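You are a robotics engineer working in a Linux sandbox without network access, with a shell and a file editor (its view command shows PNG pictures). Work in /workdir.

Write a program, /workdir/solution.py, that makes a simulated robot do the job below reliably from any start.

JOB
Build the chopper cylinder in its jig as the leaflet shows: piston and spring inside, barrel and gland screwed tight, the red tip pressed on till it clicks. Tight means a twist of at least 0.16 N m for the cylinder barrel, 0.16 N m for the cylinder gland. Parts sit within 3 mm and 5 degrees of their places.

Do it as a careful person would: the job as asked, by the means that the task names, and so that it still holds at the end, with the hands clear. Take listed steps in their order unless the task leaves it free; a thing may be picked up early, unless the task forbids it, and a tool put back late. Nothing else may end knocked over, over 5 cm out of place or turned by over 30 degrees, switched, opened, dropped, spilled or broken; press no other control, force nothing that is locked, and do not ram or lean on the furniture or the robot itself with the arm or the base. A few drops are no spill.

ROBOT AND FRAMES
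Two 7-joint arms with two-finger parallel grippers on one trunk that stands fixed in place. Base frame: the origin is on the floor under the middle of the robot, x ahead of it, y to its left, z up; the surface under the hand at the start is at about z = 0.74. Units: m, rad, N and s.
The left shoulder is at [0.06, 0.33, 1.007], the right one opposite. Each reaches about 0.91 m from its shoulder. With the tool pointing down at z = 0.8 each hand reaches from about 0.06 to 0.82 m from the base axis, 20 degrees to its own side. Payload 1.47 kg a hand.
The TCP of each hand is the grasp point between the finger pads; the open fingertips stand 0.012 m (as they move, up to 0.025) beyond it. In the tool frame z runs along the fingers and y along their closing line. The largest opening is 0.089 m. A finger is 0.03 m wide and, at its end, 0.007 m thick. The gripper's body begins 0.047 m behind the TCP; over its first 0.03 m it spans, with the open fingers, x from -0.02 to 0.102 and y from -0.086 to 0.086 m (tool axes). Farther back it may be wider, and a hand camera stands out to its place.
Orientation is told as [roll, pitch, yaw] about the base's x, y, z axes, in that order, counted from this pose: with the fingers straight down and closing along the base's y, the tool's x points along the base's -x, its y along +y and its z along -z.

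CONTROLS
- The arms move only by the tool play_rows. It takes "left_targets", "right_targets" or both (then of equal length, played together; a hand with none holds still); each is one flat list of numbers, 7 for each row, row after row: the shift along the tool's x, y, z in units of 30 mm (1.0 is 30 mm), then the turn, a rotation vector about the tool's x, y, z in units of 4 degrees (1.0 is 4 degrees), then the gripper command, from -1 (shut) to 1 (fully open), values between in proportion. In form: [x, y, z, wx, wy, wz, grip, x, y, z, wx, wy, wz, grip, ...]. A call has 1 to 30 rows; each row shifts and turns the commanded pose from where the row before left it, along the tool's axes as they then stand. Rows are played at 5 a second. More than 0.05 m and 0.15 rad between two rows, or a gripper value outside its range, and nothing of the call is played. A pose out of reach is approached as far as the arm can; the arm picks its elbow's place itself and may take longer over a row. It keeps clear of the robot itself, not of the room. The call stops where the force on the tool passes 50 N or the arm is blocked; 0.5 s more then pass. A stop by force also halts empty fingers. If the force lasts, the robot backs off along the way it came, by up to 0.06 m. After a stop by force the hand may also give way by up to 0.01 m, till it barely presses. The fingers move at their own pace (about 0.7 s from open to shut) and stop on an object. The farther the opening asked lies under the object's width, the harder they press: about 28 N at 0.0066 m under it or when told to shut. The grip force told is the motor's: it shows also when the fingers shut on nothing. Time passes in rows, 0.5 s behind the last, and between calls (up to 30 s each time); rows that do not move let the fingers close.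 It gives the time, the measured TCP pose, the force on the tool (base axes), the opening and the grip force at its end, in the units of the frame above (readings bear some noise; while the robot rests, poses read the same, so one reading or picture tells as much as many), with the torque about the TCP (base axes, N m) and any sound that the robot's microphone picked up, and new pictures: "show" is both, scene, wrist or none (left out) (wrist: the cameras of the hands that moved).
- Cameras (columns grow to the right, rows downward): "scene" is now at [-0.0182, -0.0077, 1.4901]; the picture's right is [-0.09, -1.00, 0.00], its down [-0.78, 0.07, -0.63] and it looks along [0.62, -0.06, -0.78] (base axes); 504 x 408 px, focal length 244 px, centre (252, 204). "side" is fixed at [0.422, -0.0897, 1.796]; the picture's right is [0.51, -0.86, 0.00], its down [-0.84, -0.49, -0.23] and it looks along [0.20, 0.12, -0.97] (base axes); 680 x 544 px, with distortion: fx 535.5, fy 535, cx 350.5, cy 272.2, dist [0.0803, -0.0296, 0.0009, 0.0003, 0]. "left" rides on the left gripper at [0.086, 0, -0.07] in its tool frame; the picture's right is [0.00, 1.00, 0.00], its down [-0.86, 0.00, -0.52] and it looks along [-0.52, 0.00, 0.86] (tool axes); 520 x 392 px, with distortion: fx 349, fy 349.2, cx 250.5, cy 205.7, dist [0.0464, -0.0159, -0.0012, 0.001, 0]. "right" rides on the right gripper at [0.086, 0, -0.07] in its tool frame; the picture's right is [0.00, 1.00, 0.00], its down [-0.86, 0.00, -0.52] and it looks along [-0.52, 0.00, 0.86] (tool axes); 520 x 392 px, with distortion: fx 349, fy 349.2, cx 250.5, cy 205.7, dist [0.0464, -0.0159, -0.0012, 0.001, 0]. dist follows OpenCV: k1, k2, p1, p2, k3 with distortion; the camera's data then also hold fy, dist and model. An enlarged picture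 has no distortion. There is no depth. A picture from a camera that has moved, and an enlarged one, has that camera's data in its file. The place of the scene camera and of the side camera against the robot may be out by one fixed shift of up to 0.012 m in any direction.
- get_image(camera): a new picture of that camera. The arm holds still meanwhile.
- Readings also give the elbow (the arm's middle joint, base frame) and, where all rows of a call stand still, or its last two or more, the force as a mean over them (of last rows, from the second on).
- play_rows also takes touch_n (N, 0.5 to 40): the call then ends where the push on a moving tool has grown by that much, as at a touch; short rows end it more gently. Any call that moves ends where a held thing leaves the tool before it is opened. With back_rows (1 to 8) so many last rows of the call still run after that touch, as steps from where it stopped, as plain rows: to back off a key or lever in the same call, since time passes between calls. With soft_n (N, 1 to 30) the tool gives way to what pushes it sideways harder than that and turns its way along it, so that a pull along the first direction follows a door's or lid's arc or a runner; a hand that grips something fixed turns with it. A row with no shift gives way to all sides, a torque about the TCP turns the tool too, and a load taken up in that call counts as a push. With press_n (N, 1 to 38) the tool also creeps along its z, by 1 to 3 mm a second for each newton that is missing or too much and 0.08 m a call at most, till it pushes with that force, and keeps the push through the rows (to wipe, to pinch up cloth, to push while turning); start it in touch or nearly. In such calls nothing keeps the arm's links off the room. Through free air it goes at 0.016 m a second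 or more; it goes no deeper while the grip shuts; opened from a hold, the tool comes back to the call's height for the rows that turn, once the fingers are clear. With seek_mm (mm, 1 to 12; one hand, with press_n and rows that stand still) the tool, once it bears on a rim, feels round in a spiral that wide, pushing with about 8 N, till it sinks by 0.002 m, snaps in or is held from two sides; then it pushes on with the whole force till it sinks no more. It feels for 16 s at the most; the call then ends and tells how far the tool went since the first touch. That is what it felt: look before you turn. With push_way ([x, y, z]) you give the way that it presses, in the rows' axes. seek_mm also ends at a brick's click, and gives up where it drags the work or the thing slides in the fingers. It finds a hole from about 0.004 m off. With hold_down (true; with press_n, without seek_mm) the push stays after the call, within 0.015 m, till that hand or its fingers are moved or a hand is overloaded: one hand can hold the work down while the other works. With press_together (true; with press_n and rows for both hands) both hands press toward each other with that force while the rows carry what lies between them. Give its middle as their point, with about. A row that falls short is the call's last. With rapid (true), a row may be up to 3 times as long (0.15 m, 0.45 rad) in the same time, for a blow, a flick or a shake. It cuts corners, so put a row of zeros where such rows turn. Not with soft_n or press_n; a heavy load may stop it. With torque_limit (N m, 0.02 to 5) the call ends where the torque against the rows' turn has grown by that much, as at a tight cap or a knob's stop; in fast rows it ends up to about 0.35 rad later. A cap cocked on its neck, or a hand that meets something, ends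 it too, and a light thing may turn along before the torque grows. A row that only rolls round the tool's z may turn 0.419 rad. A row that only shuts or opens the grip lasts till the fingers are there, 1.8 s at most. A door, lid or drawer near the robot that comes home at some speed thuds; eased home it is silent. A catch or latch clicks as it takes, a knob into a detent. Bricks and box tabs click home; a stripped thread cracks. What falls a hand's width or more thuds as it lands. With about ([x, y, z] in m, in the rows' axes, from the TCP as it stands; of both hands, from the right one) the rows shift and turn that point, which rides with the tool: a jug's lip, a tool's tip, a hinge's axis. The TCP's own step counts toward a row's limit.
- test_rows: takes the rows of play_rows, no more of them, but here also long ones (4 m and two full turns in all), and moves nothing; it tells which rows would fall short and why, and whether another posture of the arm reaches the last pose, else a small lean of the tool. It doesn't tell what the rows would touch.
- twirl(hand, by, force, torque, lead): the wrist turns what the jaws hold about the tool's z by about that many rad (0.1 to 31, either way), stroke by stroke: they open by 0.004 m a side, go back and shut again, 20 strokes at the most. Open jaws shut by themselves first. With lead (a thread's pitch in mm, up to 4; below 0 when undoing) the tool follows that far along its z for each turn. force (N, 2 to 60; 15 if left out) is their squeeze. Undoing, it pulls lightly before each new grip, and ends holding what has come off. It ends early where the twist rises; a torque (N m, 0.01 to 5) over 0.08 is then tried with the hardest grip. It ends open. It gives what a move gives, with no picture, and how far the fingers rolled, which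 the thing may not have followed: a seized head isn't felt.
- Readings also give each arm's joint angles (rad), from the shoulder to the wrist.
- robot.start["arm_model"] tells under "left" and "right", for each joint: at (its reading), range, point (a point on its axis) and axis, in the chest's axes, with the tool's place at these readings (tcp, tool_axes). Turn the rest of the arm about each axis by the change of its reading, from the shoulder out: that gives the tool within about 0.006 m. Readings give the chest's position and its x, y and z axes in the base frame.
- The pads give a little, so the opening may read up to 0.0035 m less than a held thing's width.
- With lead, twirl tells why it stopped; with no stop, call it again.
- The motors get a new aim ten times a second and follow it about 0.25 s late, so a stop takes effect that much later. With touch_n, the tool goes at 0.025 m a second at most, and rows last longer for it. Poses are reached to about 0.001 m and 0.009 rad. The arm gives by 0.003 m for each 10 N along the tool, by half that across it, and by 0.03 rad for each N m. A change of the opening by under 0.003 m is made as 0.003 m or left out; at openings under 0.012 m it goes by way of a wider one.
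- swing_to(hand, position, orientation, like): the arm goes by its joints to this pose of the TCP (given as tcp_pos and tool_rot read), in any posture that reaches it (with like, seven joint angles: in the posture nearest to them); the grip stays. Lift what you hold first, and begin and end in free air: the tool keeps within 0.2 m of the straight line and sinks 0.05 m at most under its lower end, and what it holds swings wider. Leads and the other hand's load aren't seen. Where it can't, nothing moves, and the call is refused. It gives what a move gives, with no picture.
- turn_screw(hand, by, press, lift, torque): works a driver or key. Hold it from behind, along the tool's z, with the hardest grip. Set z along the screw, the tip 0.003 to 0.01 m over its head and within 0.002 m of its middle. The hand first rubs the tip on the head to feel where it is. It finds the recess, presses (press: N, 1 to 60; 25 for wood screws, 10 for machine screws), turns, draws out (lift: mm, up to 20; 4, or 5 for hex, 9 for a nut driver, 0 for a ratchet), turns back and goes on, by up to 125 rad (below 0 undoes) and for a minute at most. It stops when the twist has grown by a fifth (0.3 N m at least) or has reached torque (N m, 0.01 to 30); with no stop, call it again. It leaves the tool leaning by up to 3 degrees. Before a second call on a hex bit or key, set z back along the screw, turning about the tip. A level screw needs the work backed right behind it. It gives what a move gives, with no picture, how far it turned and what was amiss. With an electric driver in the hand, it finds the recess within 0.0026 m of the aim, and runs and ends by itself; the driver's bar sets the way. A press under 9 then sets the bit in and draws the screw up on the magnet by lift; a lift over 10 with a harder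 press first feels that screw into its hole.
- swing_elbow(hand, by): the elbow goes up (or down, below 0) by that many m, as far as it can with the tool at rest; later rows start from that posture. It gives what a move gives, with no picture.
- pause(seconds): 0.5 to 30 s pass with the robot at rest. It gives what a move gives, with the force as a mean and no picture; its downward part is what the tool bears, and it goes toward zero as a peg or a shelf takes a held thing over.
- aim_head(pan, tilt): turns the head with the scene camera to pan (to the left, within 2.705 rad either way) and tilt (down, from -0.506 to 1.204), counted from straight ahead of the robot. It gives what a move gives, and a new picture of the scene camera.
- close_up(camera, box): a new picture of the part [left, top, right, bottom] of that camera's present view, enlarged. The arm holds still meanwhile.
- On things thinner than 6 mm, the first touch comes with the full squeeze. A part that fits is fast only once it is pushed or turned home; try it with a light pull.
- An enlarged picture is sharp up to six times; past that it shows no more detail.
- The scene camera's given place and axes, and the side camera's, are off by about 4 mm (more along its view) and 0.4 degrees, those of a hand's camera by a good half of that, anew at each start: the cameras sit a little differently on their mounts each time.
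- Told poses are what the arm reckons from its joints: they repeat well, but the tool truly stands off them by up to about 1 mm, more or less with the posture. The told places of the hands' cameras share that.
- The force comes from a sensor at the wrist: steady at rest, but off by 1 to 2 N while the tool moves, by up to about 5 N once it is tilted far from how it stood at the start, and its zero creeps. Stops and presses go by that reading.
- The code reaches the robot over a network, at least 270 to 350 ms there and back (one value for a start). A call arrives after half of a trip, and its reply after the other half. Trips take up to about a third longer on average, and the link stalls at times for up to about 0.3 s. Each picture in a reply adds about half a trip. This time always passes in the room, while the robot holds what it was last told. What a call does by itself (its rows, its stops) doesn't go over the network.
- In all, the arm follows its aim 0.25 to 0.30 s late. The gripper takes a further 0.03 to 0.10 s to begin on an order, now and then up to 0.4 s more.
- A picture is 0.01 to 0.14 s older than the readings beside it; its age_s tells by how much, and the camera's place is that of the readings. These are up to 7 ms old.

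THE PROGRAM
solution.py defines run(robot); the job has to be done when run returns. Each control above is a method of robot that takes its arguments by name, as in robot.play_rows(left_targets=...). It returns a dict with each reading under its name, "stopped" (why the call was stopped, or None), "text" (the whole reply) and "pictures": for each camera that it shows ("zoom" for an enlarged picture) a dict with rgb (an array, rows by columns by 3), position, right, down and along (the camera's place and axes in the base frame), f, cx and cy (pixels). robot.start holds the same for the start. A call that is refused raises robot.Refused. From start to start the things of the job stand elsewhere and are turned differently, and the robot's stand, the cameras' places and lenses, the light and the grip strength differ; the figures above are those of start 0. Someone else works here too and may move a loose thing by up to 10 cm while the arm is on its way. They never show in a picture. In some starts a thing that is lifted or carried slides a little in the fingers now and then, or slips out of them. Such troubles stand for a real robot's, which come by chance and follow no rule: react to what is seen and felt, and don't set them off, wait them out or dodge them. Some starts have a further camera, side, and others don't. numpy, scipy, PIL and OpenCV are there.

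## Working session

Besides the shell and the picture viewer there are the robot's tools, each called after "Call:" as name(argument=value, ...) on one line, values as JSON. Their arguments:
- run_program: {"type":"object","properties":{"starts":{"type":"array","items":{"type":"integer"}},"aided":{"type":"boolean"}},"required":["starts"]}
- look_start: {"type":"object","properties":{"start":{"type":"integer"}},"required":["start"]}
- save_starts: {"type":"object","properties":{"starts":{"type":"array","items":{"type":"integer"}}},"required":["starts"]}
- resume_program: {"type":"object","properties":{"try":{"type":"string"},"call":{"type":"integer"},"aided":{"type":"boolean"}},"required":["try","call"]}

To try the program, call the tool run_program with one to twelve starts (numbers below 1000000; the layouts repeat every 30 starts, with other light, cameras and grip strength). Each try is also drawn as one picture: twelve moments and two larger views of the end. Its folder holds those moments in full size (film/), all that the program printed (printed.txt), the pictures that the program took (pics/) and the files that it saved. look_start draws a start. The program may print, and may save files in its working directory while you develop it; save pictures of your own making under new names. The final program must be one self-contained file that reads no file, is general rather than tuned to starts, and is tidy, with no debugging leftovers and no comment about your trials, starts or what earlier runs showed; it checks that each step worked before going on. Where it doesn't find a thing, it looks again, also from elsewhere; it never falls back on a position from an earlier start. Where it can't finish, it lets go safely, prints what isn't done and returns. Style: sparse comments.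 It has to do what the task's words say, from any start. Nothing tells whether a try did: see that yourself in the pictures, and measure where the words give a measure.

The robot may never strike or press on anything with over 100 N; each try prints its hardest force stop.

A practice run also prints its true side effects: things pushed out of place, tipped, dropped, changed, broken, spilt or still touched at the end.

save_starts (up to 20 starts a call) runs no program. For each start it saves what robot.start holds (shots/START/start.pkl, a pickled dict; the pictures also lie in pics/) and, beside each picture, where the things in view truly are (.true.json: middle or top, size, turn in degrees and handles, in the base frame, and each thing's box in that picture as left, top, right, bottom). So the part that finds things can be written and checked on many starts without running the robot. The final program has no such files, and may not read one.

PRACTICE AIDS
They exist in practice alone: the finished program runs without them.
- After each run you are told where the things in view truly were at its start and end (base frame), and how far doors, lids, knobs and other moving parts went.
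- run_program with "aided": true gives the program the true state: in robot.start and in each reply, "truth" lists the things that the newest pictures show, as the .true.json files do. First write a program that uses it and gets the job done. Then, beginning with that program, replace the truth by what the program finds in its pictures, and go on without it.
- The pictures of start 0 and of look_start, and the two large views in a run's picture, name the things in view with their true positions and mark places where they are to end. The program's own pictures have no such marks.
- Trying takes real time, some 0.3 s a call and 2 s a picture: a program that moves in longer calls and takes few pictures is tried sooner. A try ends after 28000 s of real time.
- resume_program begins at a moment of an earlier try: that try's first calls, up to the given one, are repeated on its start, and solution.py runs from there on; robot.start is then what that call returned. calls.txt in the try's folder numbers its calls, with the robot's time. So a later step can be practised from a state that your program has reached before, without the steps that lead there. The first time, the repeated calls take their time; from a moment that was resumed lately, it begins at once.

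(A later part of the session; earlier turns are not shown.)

Call:
run_program(starts=[0,4,8,13,14,17], aided=true)

```text
start 0: the program ran to its end; ended at 746 s after 395 calls; force stops 0; side effects: none; picture: runs/031_start0/film.png
truly, at the start (base frame, m): piston with rod middle [0.643, 0.183, 0.792], turned 67.0 degrees; return spring middle [0.579, -0.18, 0.758], turned 35.0 degrees; cylinder barrel middle [0.494, 0.024, 0.76], turned -179.0 degrees; cylinder gland middle [0.667, -0.228, 0.753], turned -167.0 degrees; rod tip middle [0.572, -0.119, 0.749], turned 23.0 degrees; cylinder foot middle [0.624, 0.05, 0.768], turned -90.0 degrees
truly, at the end (base frame, m): piston with rod middle [0.63, 0.049, 0.836], turned 111.0 degrees; return spring middle [0.69, 0.072, 0.754], turned -20.0 degrees; cylinder barrel middle [0.63, 0.049, 0.809], turned 154.0 degrees; cylinder gland middle [0.667, -0.228, 0.753], turned -167.0 degrees; rod tip middle [0.572, -0.119, 0.749], turned 23.0 degrees
Trying again: harness dropped the barrel by the wall.
Trying again: harness dropped the piston by the jig.
Trying again: harness dropped the spring by the wall.
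Trying again: the spring is out of reach.
Trying again: the spring is out of reach.
Trying again: the spring is out of reach.
Trying again: the spring is out of reach.
Trying again: the spring is out of reach.
Trying again: the spring is out of reach.
Stopped: the spring is out of reach. Not done: spring, gland, tip.

start 4: the program ran to its end; ended at 914 s after 395 calls; force stops 0; side effects: none; picture: runs/031_start4/film.png
truly, at the start (base frame, m): piston with rod middle [0.631, 0.191, 0.792], turned 42.0 degrees; return spring middle [0.633, -0.162, 0.758], turned -132.0 degrees; cylinder barrel middle [0.426, 0.122, 0.76], turned 47.0 degrees; cylinder gland middle [0.737, -0.018, 0.753], turned -67.0 degrees; rod tip middle [0.525, -0.155, 0.749], turned -3.0 degrees; cylinder foot middle [0.624, 0.05, 0.768], turned -90.0 degrees
truly, at the end (base frame, m): piston with rod middle [0.63, 0.05, 0.836], turned 10.0 degrees; return spring middle [0.629, 0.049, 0.816], turned 29.0 degrees; cylinder barrel middle [0.63, 0.05, 0.809], turned 4.0 degrees; cylinder gland middle [0.63, 0.05, 0.849], turned 19.0 degrees; rod tip middle [0.63, 0.05, 0.887], turned 75.0 degrees
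Trying again: harness dropped the barrel by the wall.
Trying again: harness dropped the gland by the wall.
Trying again: harness dropped the piston by the jig.
Trying again: harness dropped the spring by the wall.
Trying again: harness dropped the tip by the jig.
The cylinder is built.

start 8: the program ran to its end; ended at 1021 s after 449 calls; force stops 0; side effects: none; picture: runs/031_start8/film.png
truly, at the start (base frame, m): piston with rod middle [0.756, -0.189, 0.792], turned -66.0 degrees; return spring middle [0.497, -0.136, 0.758], turned -43.0 degrees; cylinder barrel middle [0.558, 0.193, 0.76], turned -142.0 degrees; cylinder gland middle [0.571, -0.164, 0.753], turned -158.0 degrees; rod tip middle [0.437, 0.028, 0.749], turned -107.0 degrees; cylinder foot middle [0.623, 0.0, 0.768], turned -90.0 degrees
truly, at the end (base frame, m): piston with rod middle [0.63, 0.0, 0.836], turned -53.0 degrees; return spring middle [0.628, -0.001, 0.816], turned 79.0 degrees; cylinder barrel middle [0.63, 0.0, 0.809], turned -139.0 degrees; cylinder gland middle [0.63, 0.0, 0.849], turned -124.0 degrees; rod tip middle [0.63, 0.0, 0.887], turned 135.0 degrees
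Trying again: harness dropped the barrel by the wall.
Trying again: harness dropped the piston by the wall.
Trying again: harness dropped the spring by the wall.
Trying again: the spring slipped out of the fingers.
Trying again: harness dropped the gland by the wall.
Trying again: harness dropped the tip by the jig.
The cylinder is built.

start 13: the program ran to its end; ended at 880 s after 340 calls; force stops 0; side effects: none; picture: runs/031_start13/film.png
truly, at the start (base frame, m): piston with rod middle [0.626, 0.163, 0.792], turned 122.0 degrees; return spring middle [0.708, -0.109, 0.758], turned -52.0 degrees; cylinder barrel middle [0.771, 0.024, 0.76], turned 39.0 degrees; cylinder gland middle [0.495, -0.267, 0.753], turned -128.0 degrees; rod tip middle [0.552, 0.076, 0.749], turned 72.0 degrees; cylinder foot middle [0.623, 0.0, 0.768], turned -90.0 degrees
truly, at the end (base frame, m): piston with rod middle [0.626, 0.163, 0.792], turned 122.0 degrees; return spring middle [0.708, -0.109, 0.758], turned -52.0 degrees; cylinder barrel middle [0.548, 0.065, 0.76], turned -34.0 degrees; cylinder gland middle [0.495, -0.267, 0.753], turned -128.0 degrees; rod tip middle [0.486, 0.112, 0.749], turned 37.0 degrees
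Trying again: the barrel slipped out of the fingers.
Trying again: harness dropped the barrel by the jig.
Trying again: the barrel can't be pinned down.
Trying again: the barrel can't be pinned down.
Trying again: the barrel can't be pinned down.
Trying again: the barrel can't be pinned down.
Trying again: the barrel can't be pinned down.
Stopped: the hand met something on its way. Not done: barrel, piston, spring, gland, tip.

start 14: the program ran to its end; ended at 919 s after 409 calls; force stops 0; side effects: none; picture: runs/031_start14/film.png
truly, at the start (base frame, m): piston with rod middle [0.67, -0.126, 0.792], turned 53.0 degrees; return spring middle [0.466, 0.058, 0.758], turned -77.0 degrees; cylinder barrel middle [0.712, 0.133, 0.76], turned 149.0 degrees; cylinder gland middle [0.513, -0.143, 0.753], turned 18.0 degrees; rod tip middle [0.767, -0.217, 0.749], turned -135.0 degrees; cylinder foot middle [0.623, 0.0, 0.768], turned -90.0 degrees
truly, at the end (base frame, m): piston with rod middle [0.63, 0.001, 0.836], turned -26.0 degrees; return spring middle [0.629, 0.0, 0.816], turned -161.0 degrees; cylinder barrel middle [0.63, 0.0, 0.809], turned -100.0 degrees; cylinder gland middle [0.63, 0.0, 0.849], turned -29.0 degrees; rod tip middle [0.63, 0.001, 0.887], turned -165.0 degrees
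Trying again: harness dropped the barrel by the wall.
Trying again: harness dropped the piston by the wall.
Trying again: harness dropped the spring by the wall.
Trying again: harness dropped the gland by the wall.
Trying again: harness dropped the tip by the wall.
The cylinder is built.

start 17: the program ran to its end; ended at 889 s after 395 calls; force stops 0; side effects: none; picture: runs/031_start17/film.png
truly, at the start (base frame, m): piston with rod middle [0.58, 0.124, 0.792], turned -125.0 degrees; return spring middle [0.733, -0.147, 0.758], turned -179.0 degrees; cylinder barrel middle [0.409, -0.141, 0.76], turned 103.0 degrees; cylinder gland middle [0.713, 0.023, 0.753], turned -54.0 degrees; rod tip middle [0.558, 0.015, 0.749], turned -120.0 degrees; cylinder foot middle [0.623, -0.05, 0.768], turned -90.0 degrees
truly, at the end (base frame, m): piston with rod middle [0.631, -0.051, 0.836], turned -105.0 degrees; return spring middle [0.63, -0.052, 0.816], turned 88.0 degrees; cylinder barrel middle [0.63, -0.051, 0.809], turned -153.0 degrees; cylinder gland middle [0.63, -0.051, 0.849], turned 118.0 degrees; rod tip middle [0.631, -0.051, 0.887], turned 105.0 degrees
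Trying again: harness dropped the barrel by the wall.
Trying again: the piston slipped out of the fingers.
Trying again: harness dropped the piston by the wall.
Trying again: harness dropped the spring by the jig.
Trying again: harness dropped the gland by the wall.
Trying again: harness dropped the tip by the wall.
The cylinder is built.
```

```bash
cd /workdir; grep -c "^> drag" runs/031*/log.txt; sed -n '/HARNESS drops spring/,$p' runs/031_start0/log.txt | grep -v "^> choose\|^> look\|^> measure\|shares\|^> in_place\|^> survey\|picture" | cut -c1-190 | head -70
```

```text
runs/031_start0/log.txt:7
runs/031_start13/log.txt:35
runs/031_start14/log.txt:2
runs/031_start17/log.txt:1
runs/031_start4/log.txt:2
runs/031_start8/log.txt:2
HARNESS drops spring wall
      [195] 443.3 play_ r n=1  p=[0.8147, -0.0674, 0.8027] F=[-0.2, -2.4, -1.1] Tz=0.19 w=0.0435 
> let_go 
      [196] 444.5 play_ r n=1  p=[0.8146, -0.0674, 0.8026] F=[-0.3, -2.4, -1.1] Tz=0.18 w=0.0517 
      [197] 450.9 play_ r n=5 {'touch_n': 8} p=[0.7368, -0.1118, 0.9075] F=[-0.3, -2.2, -1.3] Tz=0.16 w=0.0517 
      [198] 452.6 swing r n=0  p=[0.7013, -0.0121, 0.9738] F=[0.4, -1.5, -0.5] Tz=0.07 w=0.0517 
      [199] 454.2 swing r n=0  p=[0.6209, 0.0443, 0.9542] F=[0.3, -0.5, 0.0] Tz=0.0 w=0.0517 
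< in_place spring (0.1s) False
> pick spring
< choose_grip spring (0.4s) right yaw 225.0 lean -28.0 q [ 0.14  0.71  0.15  1.37  0.25  0.66 -0.73]
      [201] 457.1 swing r n=0  p=[0.7643, -0.1167, 0.9066] F=[-0.3, -1.6, -1.2] Tz=0.06 w=0.0517 
< look right spring (0.1s) False true [0.69, 0.072, 0.754] tilt 90 yaw -20.0 err_mm [ 124.7 -139.4    4. ] axis [0. 0. 1.]
> search spring
      [203] 460.2 swing r n=0  p=[0.2479, -0.5483, 0.9972] F=[0.2, 0.0, 0.4] Tz=0.0 w=0.0517 
< survey  (1.1s) ['gland', 'tip'][0.6305 0.0492 0.784 ][ 0. -1.  0.]
    gland true [0.667, -0.228, 0.753] tilt 0 yaw -167.0 err_mm [-2.   2.7 -0.2] axis [0. 0. 1.]
    tip true [0.572, -0.119, 0.749] tilt 0 yaw 23.0 err_mm [-0.6  1.   0. ] axis [0. 0. 1.]
    barrel true [0.63, 0.049, 0.809] tilt 0 yaw 154.0 err_mm [0.5 0.2 0. ] axis [0. 0. 1.]
    piston true [0.63, 0.049, 0.836] tilt 0 yaw 111.0 err_mm [0.5 0.2 0. ] axis [0. 0. 1.]
    spring true [0.69, 0.072, 0.754] tilt 90 yaw -20.0 err_mm [ 124.7 -139.4    4. ] axis [0. 0. 1.]
      [209] 467.9 swing r n=0  p=[0.7178, -0.0945, 0.9242] F=[-0.1, -1.6, -0.3] Tz=0.1 w=0.0517 
< look right spring (0.1s) False 
      [211] 470.6 swing r n=0  p=[0.6826, -0.1358, 0.9234] F=[-0.1, -1.8, -0.2] Tz=0.11 w=0.0517 
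< look right spring (0.2s) False 
      [213] 473.7 swing r n=0  p=[0.6926, 0.0575, 0.9239] F=[0.2, -1.6, -0.8] Tz=0.1 w=0.0517 
< look right spring (0.1s) True true [0.69, 0.072, 0.754] tilt 90 yaw -20.0 err_mm [ 0.3 -0.1  0. ] axis [-0.33 -0.94  0.  ]
< choose_grip spring (0.4s) None
> make_room spring
> drag spring
! drag: the spring is out of reach
! make_room: the spring is out of reach
! pick: the spring is out of reach
> let_go 
      [215] 477.1 play_ r n=1  p=[0.6926, 0.0597, 0.9244] F=[0.1, -2.0, -0.9] Tz=0.11 w=0.0596 
      [216] 478.6 play_ r n=1 {'touch_n': 8} p=[0.6856, 0.0533, 0.9373] F=[0.2, -1.6, -0.4] Tz=0.09 w=0.0596 
      [217] 480.4 swing r n=0  p=[0.6209, 0.0441, 0.954] F=[0.0, -0.4, -0.3] Tz=0.0 w=0.0596 
< in_place spring (0.1s) False
> pick spring
> search spring
      [219] 483.8 swing r n=0  p=[0.2473, -0.5488, 0.9973] F=[0.2, -0.6, 0.3] Tz=0.0 w=0.0596 
< survey  (0.9s) ['gland', 'tip'][0.6305 0.0492 0.784 ][ 0. -1.  0.]
    gland true [0.667, -0.228, 0.753] tilt 0 yaw -167.0 err_mm [-2.   2.7 -0.2] axis [0. 0. 1.]
    tip true [0.572, -0.119, 0.749] tilt 0 yaw 23.0 err_mm [-0.6  1.   0. ] axis [0. 0. 1.]
    barrel true [0.63, 0.049, 0.809] tilt 0 yaw 154.0 err_mm [0.5 0.2 0. ] axis [0. 0. 1.]
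    piston true [0.63, 0.049, 0.836] tilt 0 yaw 111.0 err_mm [0.5 0.2 0. ] axis [0. 0. 1.]
      [225] 490.0 swing r n=0  p=[0.511, -0.3425, 0.9429] F=[0.3, 0.1, 0.0] Tz=0.01 w=0.0596 
< look right spring (0.0s) False 
      [227] 492.9 swing r n=0  p=[0.5114, -0.1239, 0.9434] F=[0.2, 0.4, -0.5] Tz=0.02 w=0.0596 
< look right spring (0.2s) False 
      [229] 496.0 swing r n=0  p=[0.4596, 0.1091, 0.9508] F=[0.0, -0.4, -0.1] Tz=0.0 w=0.0596 
< look right spring (0.0s) False 
      [231] 498.2 swing r n=0  p=[0.4233, 0.2931, 0.9442] F=[0.0, -0.6, -0.4] Tz=0.01 w=0.0596 
< look right spring (0.1s) False 
      [233] 500.6 swing r n=0  p=[0.6332, 0.0146, 0.9913] F=[0.1, -0.5, -0.2] Tz=0.0 w=0.0596 
      [234] 502.1 swing r n=0  p=[0.6646, -0.3055, 0.9447] F=[-0.3, 0.0, 1.1] Tz=0.02 w=0.0596 
< look right spring (0.3s) False 
      [236] 504.4 swing r n=0  p=[0.6193, -0.1104, 0.9506] F=[-0.1, 0.2, 0.1] Tz=0.01 w=0.0596 
< look right spring (0.2s) False 
      [238] 506.7 swing r n=0  p=[0.594, 0.0643, 0.9437] F=[0.4, -0.8, -0.7] Tz=0.01 w=0.0596 
< look right spring (0.1s) True true [0.69, 0.072, 0.754] tilt 90 yaw -20.0 err_mm [ 0.3 -0.1  0. ] axis [0.32 0.95 0.  ]
< choose_grip spring (0.4s) None
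> make_room spring
> drag spring
! drag: the spring is out of reach
! make_room: the spring is out of reach
! pick: the spring is out of reach
> let_go 
      [240] 509.6 swing r n=0  p=[0.6274, 0.038, 0.9532] F=[0.3, -0.1, -0.4] Tz=-0.01 w=0.0596 
< in_place spring (0.1s) False
> pick spring
```

```bash
cd /workdir; sed -n '/HARNESS drops barrel/,$p' runs/031_start13/log.txt | grep -v "^> choose\|^> look\|^> measure\|shares\|^> in_place\|^> survey\|picture" | cut -c1-190 | head -90
```

```text
HARNESS drops barrel jig
      [83] 152.7 play_ r n=1  p=[0.6011, 0.1034, 0.7997] F=[0.4, -0.1, -0.1] Tz=0.0 w=0.0563 
> let_go 
      [84] 153.9 play_ r n=1  p=[0.601, 0.1033, 0.7996] F=[0.3, -0.2, -0.2] Tz=0.0 w=0.0644 
      [85] 160.3 play_ r n=5 {'touch_n': 8} p=[0.5919, 0.0873, 0.9384] F=[0.6, -0.2, -0.4] Tz=-0.01 w=0.0644 
      [86] 162.5 swing r n=0  p=[0.6306, 0.0012, 0.9543] F=[0.6, -0.4, -0.3] Tz=0.0 w=0.0644 
< in_place barrel (0.1s) False
> pick barrel
< choose_grip barrel (1.0s) right yaw 90.0 lean 7.0 q [0.6  0.75 0.03 1.09 0.08 1.23 2.18]
      [88] 165.9 swing r n=0  p=[0.6018, 0.086, 0.9294] F=[0.2, -0.2, -0.5] Tz=-0.01 w=0.0644 
< look right barrel (0.4s) True true [0.581, 0.079, 0.76] tilt 90 yaw 146.0 err_mm [-0.  -0.2  0. ] axis [-0.55 -0.83  0.  ]
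< choose_grip barrel (0.4s) None
> make_room barrel
< choose_grip barrel (0.4s) None
< choose_grip barrel (0.4s) None
> drag barrel
      [90] 172.4 swing r n=0  p=[0.2489, -0.5489, 0.9976] F=[0.3, -0.3, 0.0] Tz=-0.02 w=0.0644 
      [91] 174.8 swing l n=0  p=[0.5439, 0.1033, 0.896] F=[-0.3, 0.3, -0.7] Tz=-0.02 w=0.0885 
      [92] 175.8 play_ l n=1  p=[0.5439, 0.103, 0.8965] F=[0.3, 0.6, -0.3] Tz=-0.04 w=0.0885 
      [93] 181.7 play_ l n=5 {'touch_n': 5} p=[0.5769, 0.0816, 0.7759] F=[0.1, 0.2, -0.3] Tz=-0.02 w=0.0885 
      [94] 183.4 play_ l n=1  p=[0.5764, 0.0812, 0.7763] F=[0.0, 0.2, -0.4] Tz=-0.04 w=0.0697 
      [95] 187.2 play_ l n=15 {'touch_n': 5} p=[0.5165, 0.0815, 0.777] F=[0.3, 0.6, -0.6] Tz=-0.04 w=0.0697 
      [96] 188.4 play_ l n=1  p=[0.5167, 0.0814, 0.777] F=[0.2, 0.8, -0.5] Tz=-0.06 w=0.0888 
      [97] 190.2 play_ l n=5  p=[0.4833, 0.1037, 0.8964] F=[0.1, 0.7, -0.8] Tz=-0.04 w=0.0888 
< choose_grip barrel (0.5s) None
> make_room barrel
< choose_grip barrel (0.8s) left yaw 57.0 lean 18.0 q [ 0.76  0.29 -0.07  1.93 -0.35  1.   -1.26]
< choose_grip tip (0.4s) None
> drag barrel
      [98] 196.2 swing l n=0  p=[0.5214, 0.0788, 0.8972] F=[0.0, 0.3, 0.3] Tz=-0.01 w=0.0888 
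      [99] 197.2 play_ l n=1  p=[0.5211, 0.0788, 0.8969] F=[0.0, 0.5, 0.2] Tz=0.0 w=0.0888 
      [100] 202.8 play_ l n=4 {'touch_n': 5} p=[0.5208, 0.0789, 0.7771] F=[0.2, 0.2, 0.1] Tz=0.01 w=0.0888 
      [101] 205.0 play_ l n=1  p=[0.5221, 0.0782, 0.7813] F=[-0.8, 0.1, 6.8] Tz=0.03 w=0.0395 
      [102] 206.3 play_ l n=16 {'touch_n': 5} p=[0.5212, 0.0794, 0.7824] F=[0.1, 0.8, 2.1] Tz=0.0 w=0.0395 stopped in row 3 (left hand): the force on the tool changed by as much as was asked
      [103] 207.8 play_ l n=1  p=[0.5215, 0.0789, 0.7811] F=[0.0, 0.2, -0.2] Tz=0.01 w=0.0888 
      [104] 209.6 play_ l n=5  p=[0.5204, 0.0793, 0.9025] F=[0.1, 0.4, 0.1] Tz=0.0 w=0.0888 
< choose_grip barrel (0.6s) left yaw 57.0 lean 18.0 q [ 0.71  0.1  -0.03  2.17 -0.39  0.94 -1.24]
      [105] 211.7 swing l n=0  p=[0.4549, 0.0855, 0.8895] F=[0.6, 0.7, 0.2] Tz=0.01 w=0.0888 
< look left barrel (0.2s) True true [0.521, 0.079, 0.76] tilt 90 yaw 146.0 err_mm [-0.4 -0.1  0. ] axis [-0.56 -0.83 -0.  ]
< choose_grip barrel (0.4s) None
> make_room barrel
< choose_grip barrel (0.7s) left yaw 56.0 lean 18.0 q [ 0.76  0.28 -0.07  1.93 -0.35  0.99 -1.27]
< choose_grip tip (0.4s) None
> drag barrel
      [107] 217.5 swing l n=0  p=[0.4767, 0.1093, 0.8929] F=[0.0, 0.5, -0.1] Tz=-0.02 w=0.0888 
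      [108] 218.5 play_ l n=1  p=[0.4765, 0.1091, 0.8927] F=[0.0, 0.4, -0.2] Tz=-0.02 w=0.0888 
      [109] 224.3 play_ l n=5 {'touch_n': 5} p=[0.5091, 0.0877, 0.7738] F=[0.2, 0.7, -0.4] Tz=-0.04 w=0.0888 
      [110] 226.2 play_ l n=1  p=[0.5084, 0.0878, 0.7736] F=[0.5, 0.5, -0.4] Tz=-0.01 w=0.07 
      [111] 230.0 play_ l n=15 {'touch_n': 5} p=[0.5685, 0.0863, 0.7739] F=[0.3, 0.7, -0.1] Tz=-0.04 w=0.07 
      [112] 231.2 play_ l n=1  p=[0.5686, 0.0864, 0.7741] F=[0.2, 0.6, -0.2] Tz=-0.03 w=0.0885 
      [113] 233.2 play_ l n=5  p=[0.5368, 0.1093, 0.8946] F=[-0.1, 0.8, -0.2] Tz=-0.04 w=0.0885 
< choose_grip barrel (0.4s) None
> make_room barrel
< choose_grip barrel (0.4s) None
< choose_grip barrel (0.4s) None
> drag barrel
      [114] 236.3 play_ l n=1  p=[0.5371, 0.1091, 0.8945] F=[-0.1, 0.8, -0.2] Tz=-0.04 w=0.0885 
      [115] 242.2 play_ l n=5 {'touch_n': 5} p=[0.5681, 0.0865, 0.7732] F=[0.0, 0.7, -0.4] Tz=-0.03 w=0.0885 
      [116] 243.9 play_ l n=1  p=[0.5678, 0.0867, 0.7728] F=[0.0, 0.9, -0.3] Tz=-0.03 w=0.07 
      [117] 247.7 play_ l n=15 {'touch_n': 5} p=[0.5091, 0.0869, 0.7741] F=[0.2, 0.5, -0.6] Tz=-0.03 w=0.07 
      [118] 248.9 play_ l n=1  p=[0.5093, 0.0868, 0.7741] F=[0.3, 0.5, -0.2] Tz=-0.03 w=0.0885 
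      [119] 250.7 play_ l n=5  p=[0.4764, 0.1087, 0.8944] F=[-0.3, 0.8, -0.2] Tz=-0.02 w=0.0885 
< choose_grip barrel (0.4s) None
> make_room barrel
< choose_grip barrel (0.8s) left yaw 56.0 lean 18.0 q [ 0.76  0.28 -0.07  1.93 -0.35  0.99 -1.27]
< choose_grip tip (0.4s) None
> drag barrel
      [120] 254.8 swing l n=0  p=[0.4758, 0.1096, 0.8931] F=[0.0, 0.7, -0.4] Tz=-0.04 w=0.0885 
      [121] 255.8 play_ l n=1  p=[0.4758, 0.1095, 0.8931] F=[-0.1, 0.6, -0.5] Tz=-0.03 w=0.0885 
      [122] 261.6 play_ l n=5 {'touch_n': 5} p=[0.5089, 0.0872, 0.7727] F=[0.0, 0.8, -0.3] Tz=-0.03 w=0.0885 
      [123] 263.5 play_ l n=1  p=[0.5089, 0.0873, 0.7729] F=[0.0, 0.6, -0.3] Tz=-0.04 w=0.07 
      [124] 267.3 play_ l n=15 {'touch_n': 5} p=[0.5679, 0.0876, 0.7739] F=[-0.2, 0.8, -1.2] Tz=-0.03 w=0.07 
      [125] 268.5 play_ l n=1  p=[0.5678, 0.0876, 0.7742] F=[-0.3, 0.8, -0.3] Tz=-0.04 w=0.0885 
      [126] 270.5 play_ l n=5  p=[0.5348, 0.1088, 0.8939] F=[0.1, 0.1, -0.5] Tz=-0.02 w=0.0885 
! pick: the barrel can't be pinned down
> let_go 
      [127] 271.5 play_ l n=1  p=[0.5351, 0.1088, 0.8946] F=[-0.1, 0.4, -0.6] Tz=-0.02 w=0.0885 
      [128] 274.1 play_ l n=2 {'touch_n': 8} p=[0.5227, 0.1167, 0.9376] F=[0.0, 0.7, -0.3] Tz=-0.03 w=0.0885 
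      [129] 276.2 swing l n=0  p=[0.6212, 0.0058, 0.9529] F=[0.0, 0.5, -0.3] Tz=-0.01 w=0.0885 
< in_place barrel (0.1s) False
> pick barrel
< choose_grip barrel (0.4s) None
> make_room barrel
< choose_grip barrel (0.4s) None
< choose_grip barrel (0.4s) None
> drag barrel
      [131] 281.1 swing l n=0  p=[0.2471, 0.5488, 0.9977] F=[0.4, 0.2, 0.0] Tz=0.0 w=0.0885 
      [132] 284.1 swing r n=0  p=[0.5368, 0.1097, 0.8931] F=[0.6, 0.1, 0.0] Tz=-0.03 w=0.0644 
      [133] 286.1 play_ r n=1  p=[0.536, 0.1094, 0.8931] F=[0.6, -0.1, -0.1] Tz=-0.02 w=0.0885 
      [134] 291.9 play_ r n=5 {'touch_n': 5} p=[0.5694, 0.087, 0.773] F=[0.6, -0.1, 0.1] Tz=-0.02 w=0.0885 
```

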